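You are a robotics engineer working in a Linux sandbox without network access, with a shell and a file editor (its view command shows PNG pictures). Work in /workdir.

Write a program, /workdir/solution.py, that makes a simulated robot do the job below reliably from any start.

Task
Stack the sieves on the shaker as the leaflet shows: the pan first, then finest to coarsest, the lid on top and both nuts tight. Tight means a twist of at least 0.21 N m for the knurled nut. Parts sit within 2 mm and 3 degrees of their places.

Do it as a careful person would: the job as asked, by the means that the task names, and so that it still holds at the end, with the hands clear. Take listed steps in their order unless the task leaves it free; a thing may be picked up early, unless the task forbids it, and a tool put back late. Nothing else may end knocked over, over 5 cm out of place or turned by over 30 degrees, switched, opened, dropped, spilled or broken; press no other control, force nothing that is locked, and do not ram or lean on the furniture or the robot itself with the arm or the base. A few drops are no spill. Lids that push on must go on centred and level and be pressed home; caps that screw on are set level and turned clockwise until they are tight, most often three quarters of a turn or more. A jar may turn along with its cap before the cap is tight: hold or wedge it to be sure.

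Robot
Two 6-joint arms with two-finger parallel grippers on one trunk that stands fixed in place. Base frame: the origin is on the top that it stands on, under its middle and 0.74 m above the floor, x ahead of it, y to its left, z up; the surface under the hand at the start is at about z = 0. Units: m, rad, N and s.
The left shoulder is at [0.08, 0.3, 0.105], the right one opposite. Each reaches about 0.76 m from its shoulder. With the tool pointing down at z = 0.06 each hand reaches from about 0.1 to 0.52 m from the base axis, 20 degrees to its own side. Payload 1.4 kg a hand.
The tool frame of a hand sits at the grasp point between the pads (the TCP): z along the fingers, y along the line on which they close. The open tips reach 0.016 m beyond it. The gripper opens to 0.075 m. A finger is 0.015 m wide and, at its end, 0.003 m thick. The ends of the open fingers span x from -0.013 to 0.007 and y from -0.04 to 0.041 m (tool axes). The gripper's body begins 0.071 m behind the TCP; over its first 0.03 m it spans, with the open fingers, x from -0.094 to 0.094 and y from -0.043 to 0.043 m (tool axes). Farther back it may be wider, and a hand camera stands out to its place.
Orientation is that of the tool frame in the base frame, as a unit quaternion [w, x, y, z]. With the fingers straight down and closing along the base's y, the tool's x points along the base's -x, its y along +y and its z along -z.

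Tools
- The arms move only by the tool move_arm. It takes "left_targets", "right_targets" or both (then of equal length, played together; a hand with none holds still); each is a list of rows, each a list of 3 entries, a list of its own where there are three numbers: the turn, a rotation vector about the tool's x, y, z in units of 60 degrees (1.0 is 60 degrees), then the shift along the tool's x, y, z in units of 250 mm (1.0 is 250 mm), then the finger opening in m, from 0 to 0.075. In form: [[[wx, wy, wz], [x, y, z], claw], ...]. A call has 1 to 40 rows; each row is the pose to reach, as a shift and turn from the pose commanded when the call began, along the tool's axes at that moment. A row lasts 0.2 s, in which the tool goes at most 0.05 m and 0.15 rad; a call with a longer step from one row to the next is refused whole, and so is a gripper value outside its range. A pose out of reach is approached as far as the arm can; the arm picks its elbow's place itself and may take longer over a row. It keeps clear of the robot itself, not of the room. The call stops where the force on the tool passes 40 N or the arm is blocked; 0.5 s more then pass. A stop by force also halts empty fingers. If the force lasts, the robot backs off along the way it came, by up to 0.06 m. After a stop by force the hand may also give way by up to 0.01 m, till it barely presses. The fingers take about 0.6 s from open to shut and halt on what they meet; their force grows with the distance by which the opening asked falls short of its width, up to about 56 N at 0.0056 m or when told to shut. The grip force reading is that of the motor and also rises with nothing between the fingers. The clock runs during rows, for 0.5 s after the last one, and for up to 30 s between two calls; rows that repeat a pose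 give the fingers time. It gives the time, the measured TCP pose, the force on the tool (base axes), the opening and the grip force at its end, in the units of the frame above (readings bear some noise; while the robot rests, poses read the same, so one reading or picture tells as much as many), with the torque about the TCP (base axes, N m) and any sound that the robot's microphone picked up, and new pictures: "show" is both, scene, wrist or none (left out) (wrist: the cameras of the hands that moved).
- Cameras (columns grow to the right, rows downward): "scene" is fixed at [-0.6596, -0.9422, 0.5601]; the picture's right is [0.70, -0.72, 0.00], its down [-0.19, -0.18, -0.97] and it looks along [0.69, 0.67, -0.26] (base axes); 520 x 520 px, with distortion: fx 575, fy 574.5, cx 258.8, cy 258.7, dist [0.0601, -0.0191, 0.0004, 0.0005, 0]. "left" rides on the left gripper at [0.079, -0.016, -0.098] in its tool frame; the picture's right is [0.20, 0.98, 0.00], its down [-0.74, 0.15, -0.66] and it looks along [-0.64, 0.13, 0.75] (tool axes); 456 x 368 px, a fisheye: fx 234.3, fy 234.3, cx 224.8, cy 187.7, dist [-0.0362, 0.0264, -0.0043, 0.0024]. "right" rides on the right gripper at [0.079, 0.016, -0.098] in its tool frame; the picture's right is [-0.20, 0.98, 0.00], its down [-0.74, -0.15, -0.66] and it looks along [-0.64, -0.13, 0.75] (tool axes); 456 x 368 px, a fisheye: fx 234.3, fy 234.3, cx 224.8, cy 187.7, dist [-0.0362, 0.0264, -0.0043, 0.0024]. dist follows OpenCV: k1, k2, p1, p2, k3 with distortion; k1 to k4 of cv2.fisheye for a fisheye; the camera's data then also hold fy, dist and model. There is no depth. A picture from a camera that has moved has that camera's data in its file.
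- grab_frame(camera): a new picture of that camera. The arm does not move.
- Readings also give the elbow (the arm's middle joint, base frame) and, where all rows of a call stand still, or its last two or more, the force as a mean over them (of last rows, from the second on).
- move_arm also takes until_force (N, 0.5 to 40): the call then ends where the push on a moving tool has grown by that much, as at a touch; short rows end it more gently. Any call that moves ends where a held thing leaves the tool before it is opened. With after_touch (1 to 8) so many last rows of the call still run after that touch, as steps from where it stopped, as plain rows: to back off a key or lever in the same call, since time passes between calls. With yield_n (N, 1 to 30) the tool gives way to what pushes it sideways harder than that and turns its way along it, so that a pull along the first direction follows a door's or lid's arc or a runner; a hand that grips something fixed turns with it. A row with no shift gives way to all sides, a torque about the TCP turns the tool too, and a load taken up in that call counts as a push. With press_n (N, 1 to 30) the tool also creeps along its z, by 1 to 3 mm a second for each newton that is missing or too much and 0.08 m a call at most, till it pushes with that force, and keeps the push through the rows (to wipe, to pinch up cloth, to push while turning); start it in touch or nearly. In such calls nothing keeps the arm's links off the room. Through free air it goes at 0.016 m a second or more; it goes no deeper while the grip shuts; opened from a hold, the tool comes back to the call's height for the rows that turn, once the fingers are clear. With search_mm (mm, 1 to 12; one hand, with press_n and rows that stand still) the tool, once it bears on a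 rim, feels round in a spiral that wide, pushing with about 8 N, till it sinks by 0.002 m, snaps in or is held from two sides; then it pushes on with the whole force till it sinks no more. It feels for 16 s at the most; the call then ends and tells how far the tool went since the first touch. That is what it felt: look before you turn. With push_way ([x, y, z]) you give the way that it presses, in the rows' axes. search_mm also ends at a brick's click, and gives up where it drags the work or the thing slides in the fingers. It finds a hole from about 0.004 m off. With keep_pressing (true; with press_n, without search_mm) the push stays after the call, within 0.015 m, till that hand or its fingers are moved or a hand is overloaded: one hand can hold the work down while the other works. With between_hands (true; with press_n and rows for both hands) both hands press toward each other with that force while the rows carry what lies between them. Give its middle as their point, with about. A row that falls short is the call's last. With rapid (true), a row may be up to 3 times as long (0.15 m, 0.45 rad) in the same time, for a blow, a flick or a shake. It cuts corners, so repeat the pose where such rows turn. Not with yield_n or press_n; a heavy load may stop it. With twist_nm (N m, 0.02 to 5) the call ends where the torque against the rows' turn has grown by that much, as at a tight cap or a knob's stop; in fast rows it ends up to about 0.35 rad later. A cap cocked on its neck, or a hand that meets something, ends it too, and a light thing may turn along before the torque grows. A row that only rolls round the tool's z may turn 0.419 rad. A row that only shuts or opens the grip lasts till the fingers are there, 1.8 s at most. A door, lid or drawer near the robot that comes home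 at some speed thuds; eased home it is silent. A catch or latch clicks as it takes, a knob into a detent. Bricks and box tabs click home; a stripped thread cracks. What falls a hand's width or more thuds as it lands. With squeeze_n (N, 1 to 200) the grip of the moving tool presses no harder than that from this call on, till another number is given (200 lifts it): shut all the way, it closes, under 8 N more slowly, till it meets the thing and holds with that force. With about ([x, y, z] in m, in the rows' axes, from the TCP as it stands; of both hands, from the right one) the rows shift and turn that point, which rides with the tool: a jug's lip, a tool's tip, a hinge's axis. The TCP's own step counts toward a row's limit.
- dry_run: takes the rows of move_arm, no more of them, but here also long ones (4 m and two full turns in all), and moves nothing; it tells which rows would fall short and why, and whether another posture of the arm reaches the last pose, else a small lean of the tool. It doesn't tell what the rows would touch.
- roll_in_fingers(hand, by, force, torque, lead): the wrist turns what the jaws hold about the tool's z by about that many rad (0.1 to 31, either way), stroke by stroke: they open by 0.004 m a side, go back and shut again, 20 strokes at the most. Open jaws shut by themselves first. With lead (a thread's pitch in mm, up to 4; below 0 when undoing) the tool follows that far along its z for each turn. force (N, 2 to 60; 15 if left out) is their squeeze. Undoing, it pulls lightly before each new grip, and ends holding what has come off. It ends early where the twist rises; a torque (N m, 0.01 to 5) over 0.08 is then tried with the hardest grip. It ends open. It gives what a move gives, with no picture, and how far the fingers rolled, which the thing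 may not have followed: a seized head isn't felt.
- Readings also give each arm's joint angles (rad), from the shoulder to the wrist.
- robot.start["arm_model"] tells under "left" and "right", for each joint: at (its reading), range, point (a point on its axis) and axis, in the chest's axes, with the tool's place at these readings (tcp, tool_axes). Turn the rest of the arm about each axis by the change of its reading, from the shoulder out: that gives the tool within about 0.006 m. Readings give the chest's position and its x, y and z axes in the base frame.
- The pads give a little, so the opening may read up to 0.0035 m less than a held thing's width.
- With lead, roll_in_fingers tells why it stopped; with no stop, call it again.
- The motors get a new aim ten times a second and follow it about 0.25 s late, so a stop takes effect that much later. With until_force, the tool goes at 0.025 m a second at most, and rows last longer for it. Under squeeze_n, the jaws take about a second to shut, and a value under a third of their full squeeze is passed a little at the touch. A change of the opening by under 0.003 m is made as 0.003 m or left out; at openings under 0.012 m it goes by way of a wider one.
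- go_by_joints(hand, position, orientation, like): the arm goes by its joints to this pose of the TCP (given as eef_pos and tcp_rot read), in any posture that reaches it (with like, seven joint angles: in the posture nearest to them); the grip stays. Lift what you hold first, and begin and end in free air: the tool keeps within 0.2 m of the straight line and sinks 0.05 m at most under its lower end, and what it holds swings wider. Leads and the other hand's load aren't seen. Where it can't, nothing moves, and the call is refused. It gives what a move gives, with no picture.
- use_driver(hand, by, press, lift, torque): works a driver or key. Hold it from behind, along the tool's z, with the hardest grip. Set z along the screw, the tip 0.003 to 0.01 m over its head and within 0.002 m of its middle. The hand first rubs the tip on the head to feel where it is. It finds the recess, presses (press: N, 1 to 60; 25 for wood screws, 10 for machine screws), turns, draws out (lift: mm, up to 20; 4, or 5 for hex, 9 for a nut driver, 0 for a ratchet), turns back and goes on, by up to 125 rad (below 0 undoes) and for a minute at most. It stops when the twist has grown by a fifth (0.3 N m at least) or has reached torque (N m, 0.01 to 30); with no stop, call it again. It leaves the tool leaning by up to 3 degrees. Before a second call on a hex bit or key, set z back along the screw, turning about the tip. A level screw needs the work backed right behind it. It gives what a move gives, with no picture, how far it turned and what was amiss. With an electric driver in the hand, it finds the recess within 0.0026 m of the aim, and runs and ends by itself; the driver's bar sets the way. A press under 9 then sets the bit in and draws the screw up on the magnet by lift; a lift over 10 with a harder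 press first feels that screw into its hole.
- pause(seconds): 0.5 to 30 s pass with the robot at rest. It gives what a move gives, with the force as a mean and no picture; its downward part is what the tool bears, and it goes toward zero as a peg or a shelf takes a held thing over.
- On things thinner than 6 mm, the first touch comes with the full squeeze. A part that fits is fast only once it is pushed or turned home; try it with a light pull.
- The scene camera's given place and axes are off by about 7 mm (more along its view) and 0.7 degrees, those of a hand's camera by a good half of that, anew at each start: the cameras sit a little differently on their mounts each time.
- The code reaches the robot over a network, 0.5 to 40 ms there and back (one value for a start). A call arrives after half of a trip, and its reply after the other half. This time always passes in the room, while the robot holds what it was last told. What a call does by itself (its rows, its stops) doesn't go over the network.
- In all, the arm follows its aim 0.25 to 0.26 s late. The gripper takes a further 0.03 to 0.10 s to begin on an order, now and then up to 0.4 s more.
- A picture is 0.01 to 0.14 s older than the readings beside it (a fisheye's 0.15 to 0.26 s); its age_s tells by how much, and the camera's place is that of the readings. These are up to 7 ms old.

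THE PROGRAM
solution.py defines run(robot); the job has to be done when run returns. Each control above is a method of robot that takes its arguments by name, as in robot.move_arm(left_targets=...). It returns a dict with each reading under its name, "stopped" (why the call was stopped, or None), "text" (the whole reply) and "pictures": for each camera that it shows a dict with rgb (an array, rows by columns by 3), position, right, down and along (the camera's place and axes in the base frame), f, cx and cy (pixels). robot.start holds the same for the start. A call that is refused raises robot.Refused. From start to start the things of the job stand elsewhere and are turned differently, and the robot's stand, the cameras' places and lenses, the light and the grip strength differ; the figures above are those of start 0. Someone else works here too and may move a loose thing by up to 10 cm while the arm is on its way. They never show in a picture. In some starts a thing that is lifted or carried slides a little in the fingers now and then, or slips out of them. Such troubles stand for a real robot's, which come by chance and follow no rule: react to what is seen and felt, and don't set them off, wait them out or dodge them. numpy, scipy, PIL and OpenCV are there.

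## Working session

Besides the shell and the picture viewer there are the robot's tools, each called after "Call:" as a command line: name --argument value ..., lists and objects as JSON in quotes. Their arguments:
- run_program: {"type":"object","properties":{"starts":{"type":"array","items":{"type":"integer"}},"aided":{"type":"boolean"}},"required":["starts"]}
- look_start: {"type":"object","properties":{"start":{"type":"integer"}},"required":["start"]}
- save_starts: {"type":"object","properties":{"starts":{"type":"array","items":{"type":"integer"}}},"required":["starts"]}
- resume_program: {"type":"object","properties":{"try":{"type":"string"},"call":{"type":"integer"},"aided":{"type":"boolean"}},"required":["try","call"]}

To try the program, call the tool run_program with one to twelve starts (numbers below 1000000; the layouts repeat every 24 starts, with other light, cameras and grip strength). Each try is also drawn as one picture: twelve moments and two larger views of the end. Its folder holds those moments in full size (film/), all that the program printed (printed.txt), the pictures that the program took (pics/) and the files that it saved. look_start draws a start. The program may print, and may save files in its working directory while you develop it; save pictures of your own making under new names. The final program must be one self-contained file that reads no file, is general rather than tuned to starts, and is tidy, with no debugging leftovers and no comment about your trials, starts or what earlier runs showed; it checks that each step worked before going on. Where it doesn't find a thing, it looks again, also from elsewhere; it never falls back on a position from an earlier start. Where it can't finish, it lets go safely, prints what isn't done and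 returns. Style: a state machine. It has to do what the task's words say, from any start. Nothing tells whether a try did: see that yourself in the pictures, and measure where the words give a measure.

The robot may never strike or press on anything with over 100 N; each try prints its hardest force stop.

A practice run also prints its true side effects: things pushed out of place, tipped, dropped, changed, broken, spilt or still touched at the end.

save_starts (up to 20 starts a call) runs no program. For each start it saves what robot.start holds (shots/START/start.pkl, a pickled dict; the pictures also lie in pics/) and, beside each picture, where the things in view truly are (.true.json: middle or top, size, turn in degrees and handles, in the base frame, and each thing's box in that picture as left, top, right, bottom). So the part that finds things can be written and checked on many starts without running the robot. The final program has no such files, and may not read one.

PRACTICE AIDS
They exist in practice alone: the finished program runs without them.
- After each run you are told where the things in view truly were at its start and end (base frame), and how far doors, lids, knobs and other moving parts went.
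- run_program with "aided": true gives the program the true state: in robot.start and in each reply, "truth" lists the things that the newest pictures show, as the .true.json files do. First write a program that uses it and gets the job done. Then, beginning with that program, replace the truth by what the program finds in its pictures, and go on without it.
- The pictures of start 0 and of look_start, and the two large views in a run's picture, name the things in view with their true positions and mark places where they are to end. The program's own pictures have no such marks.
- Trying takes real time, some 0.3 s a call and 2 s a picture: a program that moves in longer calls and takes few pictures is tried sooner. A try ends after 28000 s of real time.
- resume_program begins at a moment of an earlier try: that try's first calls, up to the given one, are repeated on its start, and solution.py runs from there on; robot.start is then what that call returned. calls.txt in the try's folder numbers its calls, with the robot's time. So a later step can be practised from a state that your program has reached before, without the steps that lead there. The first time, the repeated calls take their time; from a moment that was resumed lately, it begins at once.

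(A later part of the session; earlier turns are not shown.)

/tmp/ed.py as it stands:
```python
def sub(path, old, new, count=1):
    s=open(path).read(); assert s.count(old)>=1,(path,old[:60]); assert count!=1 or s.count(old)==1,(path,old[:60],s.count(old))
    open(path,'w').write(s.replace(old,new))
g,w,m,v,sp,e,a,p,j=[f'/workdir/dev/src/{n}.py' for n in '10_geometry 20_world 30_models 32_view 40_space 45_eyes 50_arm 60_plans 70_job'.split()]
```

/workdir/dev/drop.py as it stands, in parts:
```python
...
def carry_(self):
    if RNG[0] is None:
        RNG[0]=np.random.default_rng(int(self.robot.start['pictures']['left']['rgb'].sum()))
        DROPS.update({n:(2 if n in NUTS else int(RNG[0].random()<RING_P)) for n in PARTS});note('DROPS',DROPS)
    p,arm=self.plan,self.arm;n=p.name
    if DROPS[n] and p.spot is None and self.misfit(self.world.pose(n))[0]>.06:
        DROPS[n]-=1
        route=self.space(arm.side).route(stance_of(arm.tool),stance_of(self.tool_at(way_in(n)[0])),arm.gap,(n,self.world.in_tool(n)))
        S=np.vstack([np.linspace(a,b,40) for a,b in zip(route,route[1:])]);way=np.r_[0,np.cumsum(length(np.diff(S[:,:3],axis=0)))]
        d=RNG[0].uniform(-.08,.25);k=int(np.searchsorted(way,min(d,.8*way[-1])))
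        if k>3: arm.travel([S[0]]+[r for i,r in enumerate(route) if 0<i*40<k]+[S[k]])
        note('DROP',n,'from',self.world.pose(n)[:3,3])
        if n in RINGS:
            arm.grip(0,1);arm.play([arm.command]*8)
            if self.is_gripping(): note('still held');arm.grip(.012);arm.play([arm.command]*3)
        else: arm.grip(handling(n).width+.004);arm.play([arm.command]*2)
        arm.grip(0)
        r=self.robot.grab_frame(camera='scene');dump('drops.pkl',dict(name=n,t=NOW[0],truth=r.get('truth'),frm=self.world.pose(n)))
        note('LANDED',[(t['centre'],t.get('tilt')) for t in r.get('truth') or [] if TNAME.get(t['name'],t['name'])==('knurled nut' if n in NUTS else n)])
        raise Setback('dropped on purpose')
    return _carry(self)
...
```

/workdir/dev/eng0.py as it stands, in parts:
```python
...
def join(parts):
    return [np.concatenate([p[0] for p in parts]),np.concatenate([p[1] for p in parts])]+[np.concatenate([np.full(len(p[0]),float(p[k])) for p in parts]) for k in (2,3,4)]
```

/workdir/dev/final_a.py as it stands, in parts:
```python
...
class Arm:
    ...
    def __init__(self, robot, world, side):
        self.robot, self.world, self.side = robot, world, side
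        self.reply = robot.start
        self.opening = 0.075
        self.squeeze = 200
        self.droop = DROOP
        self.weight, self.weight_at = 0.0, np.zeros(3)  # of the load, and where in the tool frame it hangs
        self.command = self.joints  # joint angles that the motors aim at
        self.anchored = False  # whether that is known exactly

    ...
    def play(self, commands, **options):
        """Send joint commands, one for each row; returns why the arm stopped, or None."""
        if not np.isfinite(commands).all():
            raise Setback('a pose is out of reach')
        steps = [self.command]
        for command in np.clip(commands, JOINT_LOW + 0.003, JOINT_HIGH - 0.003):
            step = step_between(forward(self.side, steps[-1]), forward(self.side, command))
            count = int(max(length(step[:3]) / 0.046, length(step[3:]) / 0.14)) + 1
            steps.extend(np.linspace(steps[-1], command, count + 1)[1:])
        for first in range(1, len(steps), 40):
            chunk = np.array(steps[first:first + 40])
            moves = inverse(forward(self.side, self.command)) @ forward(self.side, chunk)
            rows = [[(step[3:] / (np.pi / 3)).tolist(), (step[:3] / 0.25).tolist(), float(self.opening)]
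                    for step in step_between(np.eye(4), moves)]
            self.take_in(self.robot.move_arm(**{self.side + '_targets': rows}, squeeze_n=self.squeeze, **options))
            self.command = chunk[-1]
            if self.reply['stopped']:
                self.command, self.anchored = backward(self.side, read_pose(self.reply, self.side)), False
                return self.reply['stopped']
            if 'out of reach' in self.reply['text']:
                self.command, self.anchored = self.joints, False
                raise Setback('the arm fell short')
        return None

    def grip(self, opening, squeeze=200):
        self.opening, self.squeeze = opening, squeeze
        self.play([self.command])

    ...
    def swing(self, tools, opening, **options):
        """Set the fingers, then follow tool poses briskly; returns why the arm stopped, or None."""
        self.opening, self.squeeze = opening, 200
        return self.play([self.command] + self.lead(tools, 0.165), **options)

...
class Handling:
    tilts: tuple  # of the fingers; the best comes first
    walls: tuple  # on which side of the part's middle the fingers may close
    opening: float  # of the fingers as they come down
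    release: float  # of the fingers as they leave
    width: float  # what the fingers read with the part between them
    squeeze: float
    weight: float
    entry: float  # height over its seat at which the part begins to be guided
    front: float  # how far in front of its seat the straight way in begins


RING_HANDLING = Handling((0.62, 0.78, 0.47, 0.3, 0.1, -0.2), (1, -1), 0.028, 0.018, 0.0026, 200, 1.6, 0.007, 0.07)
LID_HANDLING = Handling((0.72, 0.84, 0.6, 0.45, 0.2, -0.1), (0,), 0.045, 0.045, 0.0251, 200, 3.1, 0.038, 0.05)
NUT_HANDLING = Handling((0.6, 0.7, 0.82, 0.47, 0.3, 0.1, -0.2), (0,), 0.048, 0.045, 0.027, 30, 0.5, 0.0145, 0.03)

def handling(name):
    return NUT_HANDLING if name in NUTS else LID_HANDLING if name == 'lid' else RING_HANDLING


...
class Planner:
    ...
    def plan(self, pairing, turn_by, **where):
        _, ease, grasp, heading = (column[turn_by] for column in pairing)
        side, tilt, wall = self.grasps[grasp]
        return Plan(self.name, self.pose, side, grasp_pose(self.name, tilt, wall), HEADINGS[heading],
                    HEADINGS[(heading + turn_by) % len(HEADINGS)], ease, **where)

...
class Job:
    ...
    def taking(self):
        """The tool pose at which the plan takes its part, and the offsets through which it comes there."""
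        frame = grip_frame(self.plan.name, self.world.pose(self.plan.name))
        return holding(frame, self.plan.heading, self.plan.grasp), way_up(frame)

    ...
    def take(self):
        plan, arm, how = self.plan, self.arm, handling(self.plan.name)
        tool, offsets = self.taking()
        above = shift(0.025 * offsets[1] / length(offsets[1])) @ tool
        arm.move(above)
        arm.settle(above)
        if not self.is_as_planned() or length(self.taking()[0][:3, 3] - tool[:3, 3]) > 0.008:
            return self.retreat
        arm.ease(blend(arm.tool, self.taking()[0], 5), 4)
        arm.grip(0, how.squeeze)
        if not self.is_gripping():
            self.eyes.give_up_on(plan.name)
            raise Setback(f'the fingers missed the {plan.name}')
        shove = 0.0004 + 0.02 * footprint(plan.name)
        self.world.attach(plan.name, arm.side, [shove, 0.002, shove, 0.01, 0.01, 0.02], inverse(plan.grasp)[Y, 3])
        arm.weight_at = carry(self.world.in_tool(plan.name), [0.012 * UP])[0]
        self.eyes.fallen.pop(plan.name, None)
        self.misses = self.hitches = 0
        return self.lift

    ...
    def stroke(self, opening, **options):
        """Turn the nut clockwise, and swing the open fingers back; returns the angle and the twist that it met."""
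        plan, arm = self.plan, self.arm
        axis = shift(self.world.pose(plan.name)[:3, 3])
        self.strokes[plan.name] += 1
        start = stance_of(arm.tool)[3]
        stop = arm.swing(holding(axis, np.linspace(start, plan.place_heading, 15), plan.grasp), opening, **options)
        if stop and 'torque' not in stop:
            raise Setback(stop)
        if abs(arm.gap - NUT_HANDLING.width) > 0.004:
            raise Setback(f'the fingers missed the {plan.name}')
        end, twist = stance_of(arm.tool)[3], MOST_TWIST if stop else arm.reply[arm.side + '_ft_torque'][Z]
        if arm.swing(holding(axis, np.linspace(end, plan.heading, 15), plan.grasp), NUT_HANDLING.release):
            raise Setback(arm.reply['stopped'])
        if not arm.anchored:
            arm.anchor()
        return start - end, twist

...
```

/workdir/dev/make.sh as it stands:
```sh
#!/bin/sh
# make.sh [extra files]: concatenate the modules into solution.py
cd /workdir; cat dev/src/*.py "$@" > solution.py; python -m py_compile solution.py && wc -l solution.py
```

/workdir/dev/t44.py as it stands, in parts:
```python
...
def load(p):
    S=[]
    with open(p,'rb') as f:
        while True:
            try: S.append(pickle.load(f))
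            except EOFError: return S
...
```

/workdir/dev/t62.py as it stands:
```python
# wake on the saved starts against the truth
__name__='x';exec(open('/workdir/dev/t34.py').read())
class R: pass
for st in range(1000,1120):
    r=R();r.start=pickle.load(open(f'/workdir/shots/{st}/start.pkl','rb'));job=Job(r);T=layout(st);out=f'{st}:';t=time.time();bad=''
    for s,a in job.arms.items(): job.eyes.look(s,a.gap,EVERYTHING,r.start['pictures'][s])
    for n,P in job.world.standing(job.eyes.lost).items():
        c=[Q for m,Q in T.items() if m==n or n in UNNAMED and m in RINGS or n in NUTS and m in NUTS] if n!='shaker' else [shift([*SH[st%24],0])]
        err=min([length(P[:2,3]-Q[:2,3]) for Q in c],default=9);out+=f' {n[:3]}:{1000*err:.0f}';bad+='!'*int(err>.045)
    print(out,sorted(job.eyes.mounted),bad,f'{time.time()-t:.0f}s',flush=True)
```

View /workdir/view/a.png

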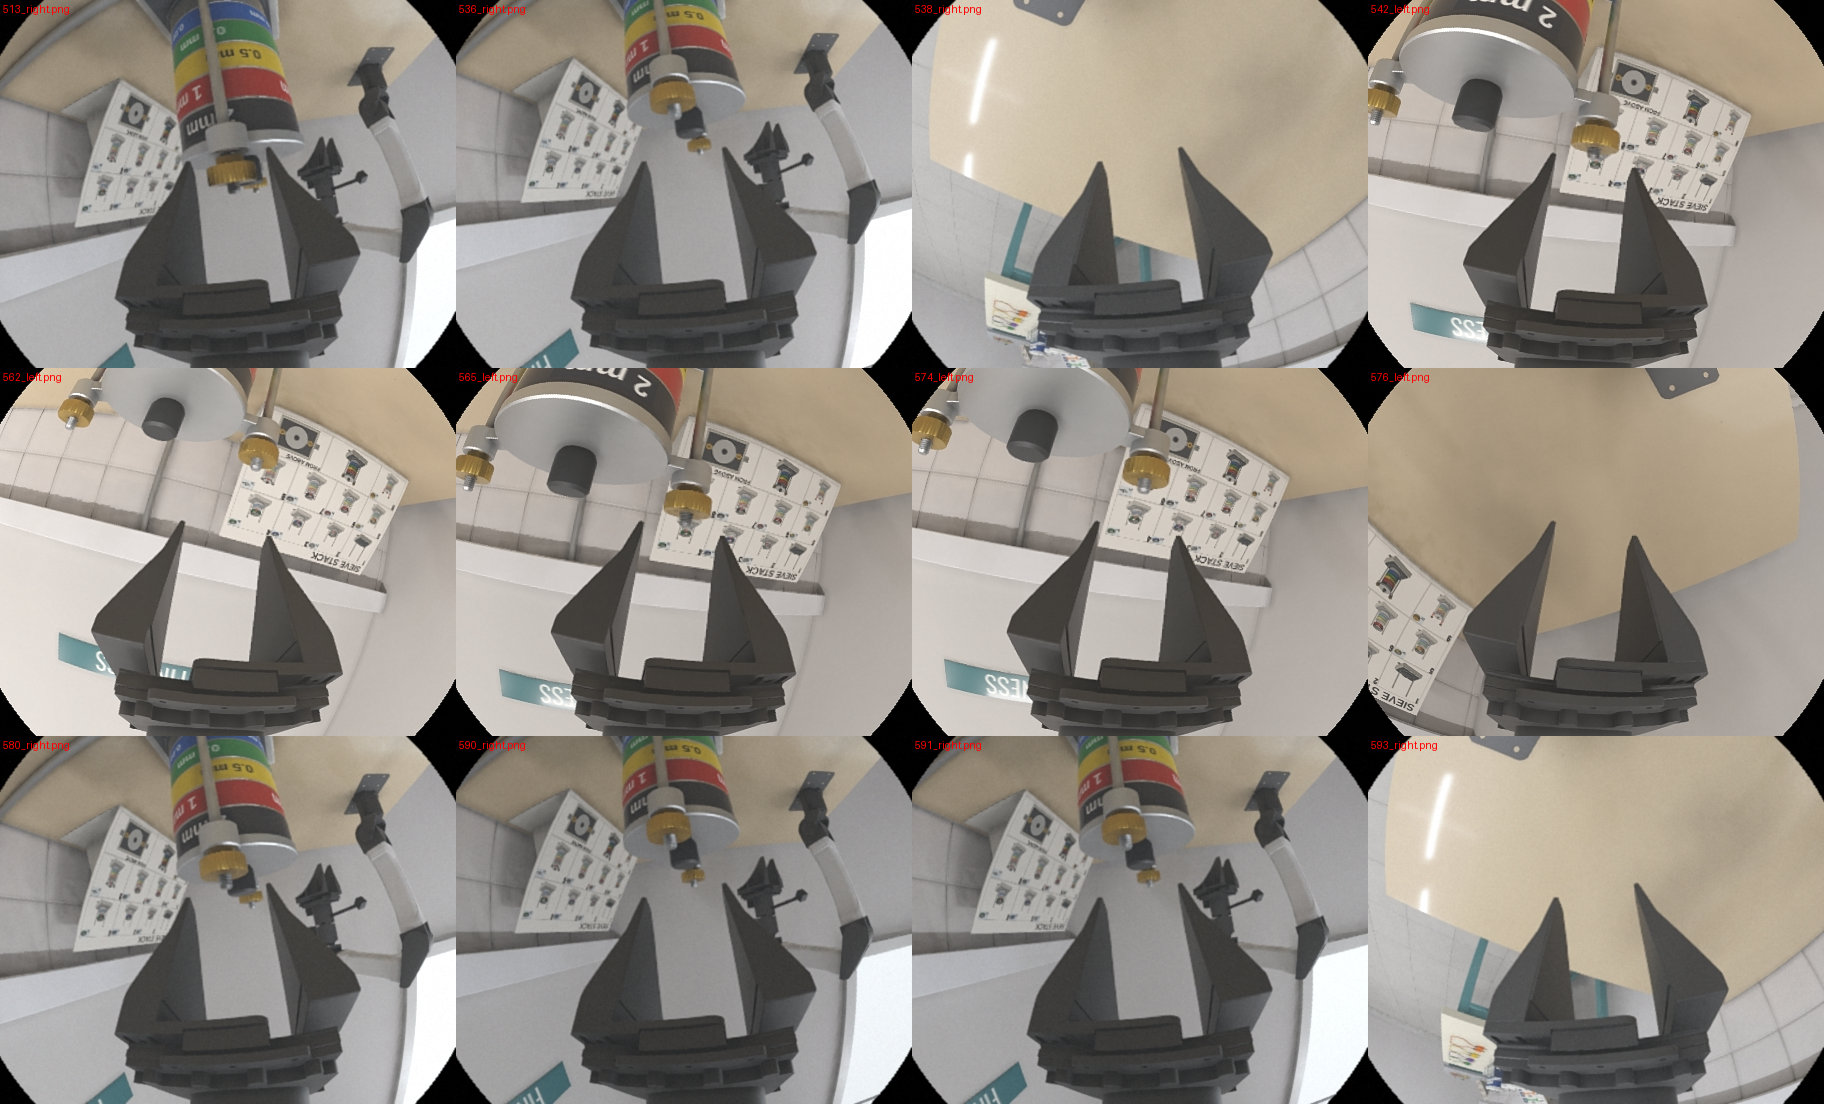

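```bash
cd /workdir; export OMP_NUM_THREADS=1 OPENBLAS_NUM_THREADS=1; pkill -f dev/t62.py; grep -c . /tmp/t62.txt; grep '!' /tmp/t62.txt; cat dev/lib.py | head -60; python - <<'EOF'
import pickle
f=open('runs/025_start27/replies.pkl','rb')
R=[]
while True:
    try:R.append(pickle.load(f))
    except EOFError:break
for i,r in enumerate(R):
    if r.get('stopped') and 'held' in r['stopped']:
        for q in R[i-3:i+2]:
            s=q['side'];print(q['call'],q['tag'],q['t'],q[s+'_finger_gap'],q[s+'_grasp_force'],q[s+'_eef_pos'],q.get('stopped'),[(t['centre'],t.get('tilt')) for t in q.get('truth') or [] if t['name']=='knurled nut'])
        print()
EOF
```

```text
120
import glob,pickle,json,time,sys,os
exec(compile(''.join(open(f).read() for f in sorted(glob.glob('/workdir/dev/src/*.py'))),'src','exec'))
np.set_printoptions(precision=4,suppress=True,linewidth=200)
def loadpic(path):
    p=json.load(open(path[:-4]+'.json'));p['rgb']=cv2.imread(path)[...,::-1].copy();return p
def overlay(v,items,sc=3,box=None,text=''):
    im=cv2.resize(np.clip(v.rgb,0,255).astype(np.uint8)[...,::-1],None,fx=sc,fy=sc,interpolation=cv2.INTER_CUBIC)
    for name,pose,edges in items:
        e=v.visible(name,pose,edges)
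        if len(e)<2: continue
        px,n,st=v.project(e,pose);o,t=v.offsets(e,px,n,.8)
        for p,k in zip(px,t): cv2.circle(im,tuple(np.round(((p+.5)*sc-.5)*16).astype(int)),12,(0,255,0) if k>.45 else (0,0,255),-1,cv2.LINE_AA,4)
    if box: im=im[box[1]*sc:box[3]*sc,box[0]*sc:box[2]*sc].copy()
    cv2.putText(im,text,(5,15),0,.5,(255,0,255),1);return im
def tile(ims,cols,out='/workdir/view/a.png'):
    h=max(i.shape[0] for i in ims);w=max(i.shape[1] for i in ims);M=np.zeros((h*((len(ims)+cols-1)//cols),w*cols,3),np.uint8)
    for k,i in enumerate(ims): M[k//cols*h:k//cols*h+i.shape[0],k%cols*w:k%cols*w+i.shape[1]]=i
    cv2.imwrite(out,M)
def getp(k): return globals()[k] if isinstance(k,str) else (CIRCLES.get(k[0]) or globals()[k[0]])[k[1]]
def setp(k,v):
    if isinstance(k,str): globals()[k]=v
    else: (CIRCLES.get(k[0]) or globals()[k[0]])[k[1]]=v
def tune(obs,free,reaches=(2.5,1.8,1.3,1,.8,.8),sd=.003,nominal=None):
    """obs: list of [view, [(name, T_world, edgefn or None)], camera pose inverse (world in cam), prior sd(6)] ; free: constants"""
    p0=np.array([getp(k) for k in free]);T0=nominal or [o[2].copy() for o in obs];n=len(free)
    for reach in reaches:
        H=np.eye(n)/sd**2;g=-(np.array([getp(k) for k in free])-p0)/sd**2;back=[];sc=[]
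        for o,t0 in zip(obs,T0):
            v,items,T,ps=o;Hh=np.zeros((n+6,n+6));gg=np.zeros(n+6);tw=ts=1e-9
            for name,P,fn in items:
                pose=T@P;eye=inverse(pose)[:3,3];f=(lambda:thing_edges(name,eye)) if fn is None else fn
                e=f();m=v.shows(carry(pose,e[:,0]),name);e0=e[m]
                if len(e0)<5: continue
                px,nr,st=v.project(e0,pose);off,tr=v.offsets(e0,px,nr,reach);J=[]
                for k in free:
                    x=getp(k);setp(k,x+1e-7);e1=f();setp(k,x)
                    J.append(((v.pixels(carry(pose,e1[m][:,0]))-px)*nr).sum(1)/1e-7 if len(e1)==len(e) else 0*off)
                M=v.motion(e0,pose,nr);M[:,3:]+=np.cross(pose[:3,3]-T[:3,3],M[:,:3]);J=np.c_[np.array(J).T.reshape(len(off),n),M];W=J.T*tr*np.minimum(st/3,1)/(1.2*reach)**2
                Hh+=W@J;gg+=W@off;tw+=tr@st;ts+=st.sum()
            S=np.linalg.inv(ps) if np.ndim(ps)==2 else np.diag(1/np.square(ps));Hh[n:,n:]+=S;gg[n:]-=S@step_between(t0,T);A=np.linalg.inv(Hh[n:,n:]);B=Hh[:n,n:]
            H+=Hh[:n,:n]-B@A@B.T;g+=gg[:n]-B@A@gg[n:];back.append((A,B,gg[n:]));sc.append(tw/ts)
        d=np.linalg.solve(H,g) if n else g
        for k,x in zip(free,d): setp(k,getp(k)+x)
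        for o,(A,B,gg) in zip(obs,back): o[2]=nudge(o[2],A@(gg-B.T@d))
    e=np.sqrt(np.diag(np.linalg.inv(H))) if n else []
    print(' '.join(f"{k if isinstance(k,str) else k[0]+str(k[1])}={getp(k)*1000:.2f}({s*1000:.2f})" for k,s in zip(free,e)),'score %.2f..%.2f..%.2f'%(min(sc),np.median(sc),max(sc)))
    return sc
def world0(side,q):
    w=World({s:np.array(q) for s in SIDES})
    w.mean[w.slot['left','zero']]=np.radians([0,-.48,.75,-3,-.68,2.45]);w.mean[w.slot['right','zero']]=np.radians([.6,-.3,.5,-2,.4,1.2])
    w.mean[w.slot['left','base']]=[-.011,.0038,0];w.mean[w.slot['right','base']]=[-.005,0,0]
    w.mean[w.slot['left','mount']]=np.array([-2.6,0,-.2,-5,2.5,1.8])/1000;w.mean[w.slot['right','mount']]=np.array([1.7,-2.9,3.1,1,2.5,-6.4])/1000
    return w
TNAME={'sieve pan':'pan','clamp lid':'lid'}
def truth_poses(truth):
    out={};nuts=list(NUTS)
    for t in truth:
        n=TNAME.get(t['name'],t['name'])
        if n=='knurled nut': n=nuts.pop(0)
        if n not in PARTS: continue
281 take 636.4 0.048 0.0 [0.1313, 0.0363, 0.0414] None [([0.368, 0.14, 0.242], 0), ([0.121, 0.03, 0.008], 0)]
283 take 641.2 0.048 0.0 [0.1304, 0.0373, 0.0172] None [([0.368, 0.14, 0.242], 0), ([0.121, 0.03, 0.008], 0)]
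284 take 642.8 0.027 27.9 [0.1308, 0.0372, 0.0172] None [([0.368, 0.14, 0.242], 0), ([0.12, 0.03, 0.008], 0)]
285 lift 645.2 0.0 19.2 [0.1315, 0.0369, 0.0899] stopped in row 8 (left hand): the held thing left the tool; the commanded pose is now the measured one [([0.368, 0.14, 0.242], 0), ([0.154, 0.006, 0.008], 180)]
286 recover 646.0 0.0 19.1 [0.1317, 0.0368, 0.0898] None [([0.368, 0.14, 0.242], 0), ([0.154, 0.006, 0.008], 180)]

293 take 659.8 0.0484 0.0 [0.1611, 0.0155, 0.0394] None [([0.368, 0.14, 0.242], 0), ([0.154, 0.006, 0.008], 180)]
295 take 664.6 0.0484 0.0 [0.1584, 0.0176, 0.0154] None [([0.368, 0.14, 0.242], 0), ([0.154, 0.006, 0.008], 180)]
296 take 666.6 0.0268 28.5 [0.1584, 0.016, 0.016] None [([0.368, 0.14, 0.242], 0), ([0.154, 0.005, 0.008], 180)]
297 lift 668.7 0.0 33.0 [0.1603, 0.0142, 0.0844] stopped in row 7 (left hand): the held thing left the tool; the commanded pose is now the measured one [([0.368, 0.14, 0.242], 0), ([0.148, -0.004, 0.008], 0)]
298 recover 669.5 0.0 32.9 [0.1597, 0.0148, 0.084] None [([0.368, 0.14, 0.242], 0), ([0.148, -0.004, 0.008], 0)]

307 take 687.1 0.0485 0.1 [0.1552, 0.0038, 0.0156] None [([0.368, 0.14, 0.242], 0), ([0.148, -0.004, 0.008], 0)]
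308 take 688.9 0.027 28.0 [0.155, 0.0038, 0.0156] None [([0.368, 0.14, 0.242], 0), ([0.148, -0.004, 0.008], 0)]
309 lift 691.2 0.027 28.6 [0.1554, 0.0048, 0.0841] None [([0.368, 0.14, 0.242], 0), ([0.148, -0.004, 0.075], 0)]
311 carry 693.8 0.0 2.6 [0.2392, 0.0649, 0.1836] stopped in row 6 (left hand): the held thing left the tool; the commanded pose is now the measured one [([0.368, 0.14, 0.242], 0), ([0.199, 0.022, 0.008], 0)]
312 recover 694.5 0.0 2.5 [0.2391, 0.0647, 0.1837] None [([0.368, 0.14, 0.242], 0), ([0.199, 0.022, 0.008], 0)]
```

```bash
cd /workdir; export OMP_NUM_THREADS=1 OPENBLAS_NUM_THREADS=1; cat > dev/t63.py <<'EOF'
"""how far each part sank in the fingers over each hold (truth against the estimated tool)"""
import pickle,glob,sys,numpy as np
def load(f):
    f=open(f,'rb');R=[]
    while True:
        try:R.append(pickle.load(f))
        except EOFError:return R
for run in sorted(sum([glob.glob(f'runs/{a}*') for a in sys.argv[1:]],[])):
    R=load(run+'/replies.pkl');out=[];hold=None
    for r in R:
        s=r['side'];T=r['tool'];tr=r.get('truth') or []
        if r['tag']=='take' and r[s+'_grasp_force']>15 and r[s+'_finger_gap']>.001 and tr:
            t=min(tr,key=lambda t:abs(np.linalg.norm(np.array(t['centre'])[:2]-T[:2,3])-(.05 if 'sieve' in t['name'] else 0)))
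            hold=dict(name=t['name'],p0=(np.linalg.inv(T)@np.r_[t['centre'],1])[:3],g=T[2,:3],s=[],t0=r['t'])
        elif hold and r['tag'] in('lift','carry','bring_over','line_up'):
            if r.get('stopped') and 'held' in r['stopped']:
                out.append(f"{hold['name'].split()[-1 if 'nut' in hold['name'] or 'lid' in hold['name'] or 'pan' in hold['name'] else 0]}:OUT({r['tag']},{max(hold['s']+[0]):.0f})");hold=None;continue
            c=[(np.linalg.inv(T)@np.r_[t['centre'],1])[:3] for t in tr if t['name']==hold['name']]
            if c:
                p=min(c,key=lambda p:np.linalg.norm(p-hold['p0']));hold['s'].append(-1000*(p-hold['p0'])@hold['g'])
        elif hold and r['tag'] in('lower','set_down'):
            out.append(f"{hold['name'].split()[-1 if 'nut' in hold['name'] or 'lid' in hold['name'] or 'pan' in hold['name'] else 0]}:{np.median(hold['s'][-3:]) if hold['s'] else np.nan:.0f}");hold=None
    print(run[5:],' '.join(out))
EOF
python dev/t63.py 025 027
```

```text
025_start26 pan:-0 blue:-0 green:-1 yellow:2 red:1 black:2 lid:1 nut:0 nut:2
025_start27 pan:-2 blue:0 green:-2 yellow:4 red:-0 black:0 lid:2 lid:2 nut:-1 nut:OUT(lift,0) nut:OUT(lift,0) nut:OUT(carry,2) nut:-1
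025_start29 pan:-0 blue:-0 green:1 yellow:3 yellow:0 red:1 black:2 lid:1 nut:1 nut:1
025_start30 pan:-1 blue:3 green:OUT(lift,0) green:0 yellow:1 red:10 black:1 lid:0 nut:2 nut:-0
025_start31 pan:-0 blue:1 green:1 yellow:1 red:-0 black:2 lid:1 lid:-0 nut:2 nut:-0
025_start32 pan:0 blue:3 green:0 yellow:1 red:0 black:1 lid:-0 nut:-0 nut:1
025_start33 pan:1 blue:0 green:-1 yellow:2 red:1 black:2 lid:1 nut:1 nut:1 nut:0
025_start34 pan:0 blue:-1 green:-0 yellow:1 red:1 black:2 lid:2 nut:0 nut:1
025_start35 pan:1 blue:0 green:-1 yellow:1 red:-0 black:1 lid:2 lid:-0 nut:2 nut:2 nut:-0
025_start37 pan:1 blue:-0 green:0 yellow:2 red:4 black:2 lid:0 lid:4 nut:3 nut:-1 nut:1
025_start38 pan:-1 blue:1 green:0 yellow:OUT(lift,0) yellow:0
025_start41 pan:-0 blue:-0 green:-0 yellow:0 red:1 black:0 lid:-0 nut:1 nut:1
027_start48 pan:2 blue:1 green:1 yellow:2 red:OUT(carry,0) red:0 black:-0 lid:2 nut:1 nut:1
027_start49 pan:-0 blue:0 green:-0 yellow:0 red:0 black:0 lid:0 lid:-1 nut:-1 nut:1
027_start50 pan:7 blue:OUT(lift,0) blue:1 green:-1 yellow:1 red:0 black:2 lid:0 nut:2 nut:0
027_start51 pan:2 blue:1 green:-2 yellow:-1 red:-1 black:1 lid:1 lid:-0 nut:-1 nut:-1
027_start52 pan:-0 blue:1 green:-0 yellow:1 red:1 black:-1 lid:0 nut:0 nut:3 nut:1
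027_start54 
027_start59 pan:0 blue:0 green:-0 yellow:-1 red:1 black:1 lid:2 lid:-1 nut:0 nut:-0
027_start60 pan:2 blue:OUT(lift,0) blue:-0 green:-1 yellow:7 red:-2 black:0 lid:1 nut:1 nut:2 nut:1
027_start61 pan:0 blue:0 green:1 yellow:20 yellow:1 red:0 black:1 lid:1 lid:-1 nut:3 nut:-2
027_start63 pan:-0 blue:-0 green:0 yellow:0 red:-0 black:0 lid:-1 nut:1 nut:1 nut:1
027_start69 pan:-1 blue:-1 green:0 yellow:1 red:-2 black:2 lid:-1 nut:1 nut:1
027_start70 pan:-1 blue:-0 green:-1 yellow:-1 red:0 black:1 lid:1 nut:2 nut:0
```

```bash
cd /workdir; cp -r dev/src dev/src_a; python - <<'EOF'
import sys; sys.path.insert(0,'/tmp')
from ed import *
sub(a,"        self.squeeze = 200\n","")
sub(a,"{self.side + '_targets': rows}, squeeze_n=self.squeeze, **options))","{self.side + '_targets': rows}, **options))")
sub(a,"    def grip(self, opening, squeeze=200):\n        self.opening, self.squeeze = opening, squeeze\n","    def grip(self, opening):\n        self.opening = opening\n")
sub(a,"        self.opening, self.squeeze = opening, 200\n","        self.opening = opening\n")
sub(p,"    squeeze: float\n","")
sub(p,"0.0026, 200, 1.6","0.0026, 1.6")
sub(p,"0.0251, 200, 3.1","0.0251, 3.1")
sub(p,"0.027, 30, 0.5","0.027, 0.5")
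sub(j,"arm.grip(0, how.squeeze)","arm.grip(0)")
sub(j,"        plan, arm, how = self.plan, self.arm, handling(self.plan.name)\n        tool, offsets = self.taking()\n        above","        plan, arm = self.plan, self.arm\n        tool, offsets = self.taking()\n        above")
EOF
./dev/make.sh dev/logger.py; grep -n "squeeze" solution.py; diff <(cat dev/src/*.py) dev/final_a.py
```

```text
2316 solution.py
1263a1264
>         self.squeeze = 200
1320c1321
<             self.take_in(self.robot.move_arm(**{self.side + '_targets': rows}, **options))
---
>             self.take_in(self.robot.move_arm(**{self.side + '_targets': rows}, squeeze_n=self.squeeze, **options))
1330,1331c1331,1332
<     def grip(self, opening):
<         self.opening = opening
---
>     def grip(self, opening, squeeze=200):
>         self.opening, self.squeeze = opening, squeeze
1354c1355
<         self.opening = opening
---
>         self.opening, self.squeeze = opening, 200
1432a1434
>     squeeze: float
1438,1440c1440,1442
< RING_HANDLING = Handling((0.62, 0.78, 0.47, 0.3, 0.1, -0.2), (1, -1), 0.028, 0.018, 0.0026, 1.6, 0.007, 0.07)
< LID_HANDLING = Handling((0.72, 0.84, 0.6, 0.45, 0.2, -0.1), (0,), 0.045, 0.045, 0.0251, 3.1, 0.038, 0.05)
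< NUT_HANDLING = Handling((0.6, 0.7, 0.82, 0.47, 0.3, 0.1, -0.2), (0,), 0.048, 0.045, 0.027, 0.5, 0.0145, 0.03)
---
> RING_HANDLING = Handling((0.62, 0.78, 0.47, 0.3, 0.1, -0.2), (1, -1), 0.028, 0.018, 0.0026, 200, 1.6, 0.007, 0.07)
> LID_HANDLING = Handling((0.72, 0.84, 0.6, 0.45, 0.2, -0.1), (0,), 0.045, 0.045, 0.0251, 200, 3.1, 0.038, 0.05)
> NUT_HANDLING = Handling((0.6, 0.7, 0.82, 0.47, 0.3, 0.1, -0.2), (0,), 0.048, 0.045, 0.027, 30, 0.5, 0.0145, 0.03)
1941c1943
<         plan, arm = self.plan, self.arm
---
>         plan, arm, how = self.plan, self.arm, handling(self.plan.name)
1949c1951
<         arm.grip(0)
---
>         arm.grip(0, how.squeeze)
```

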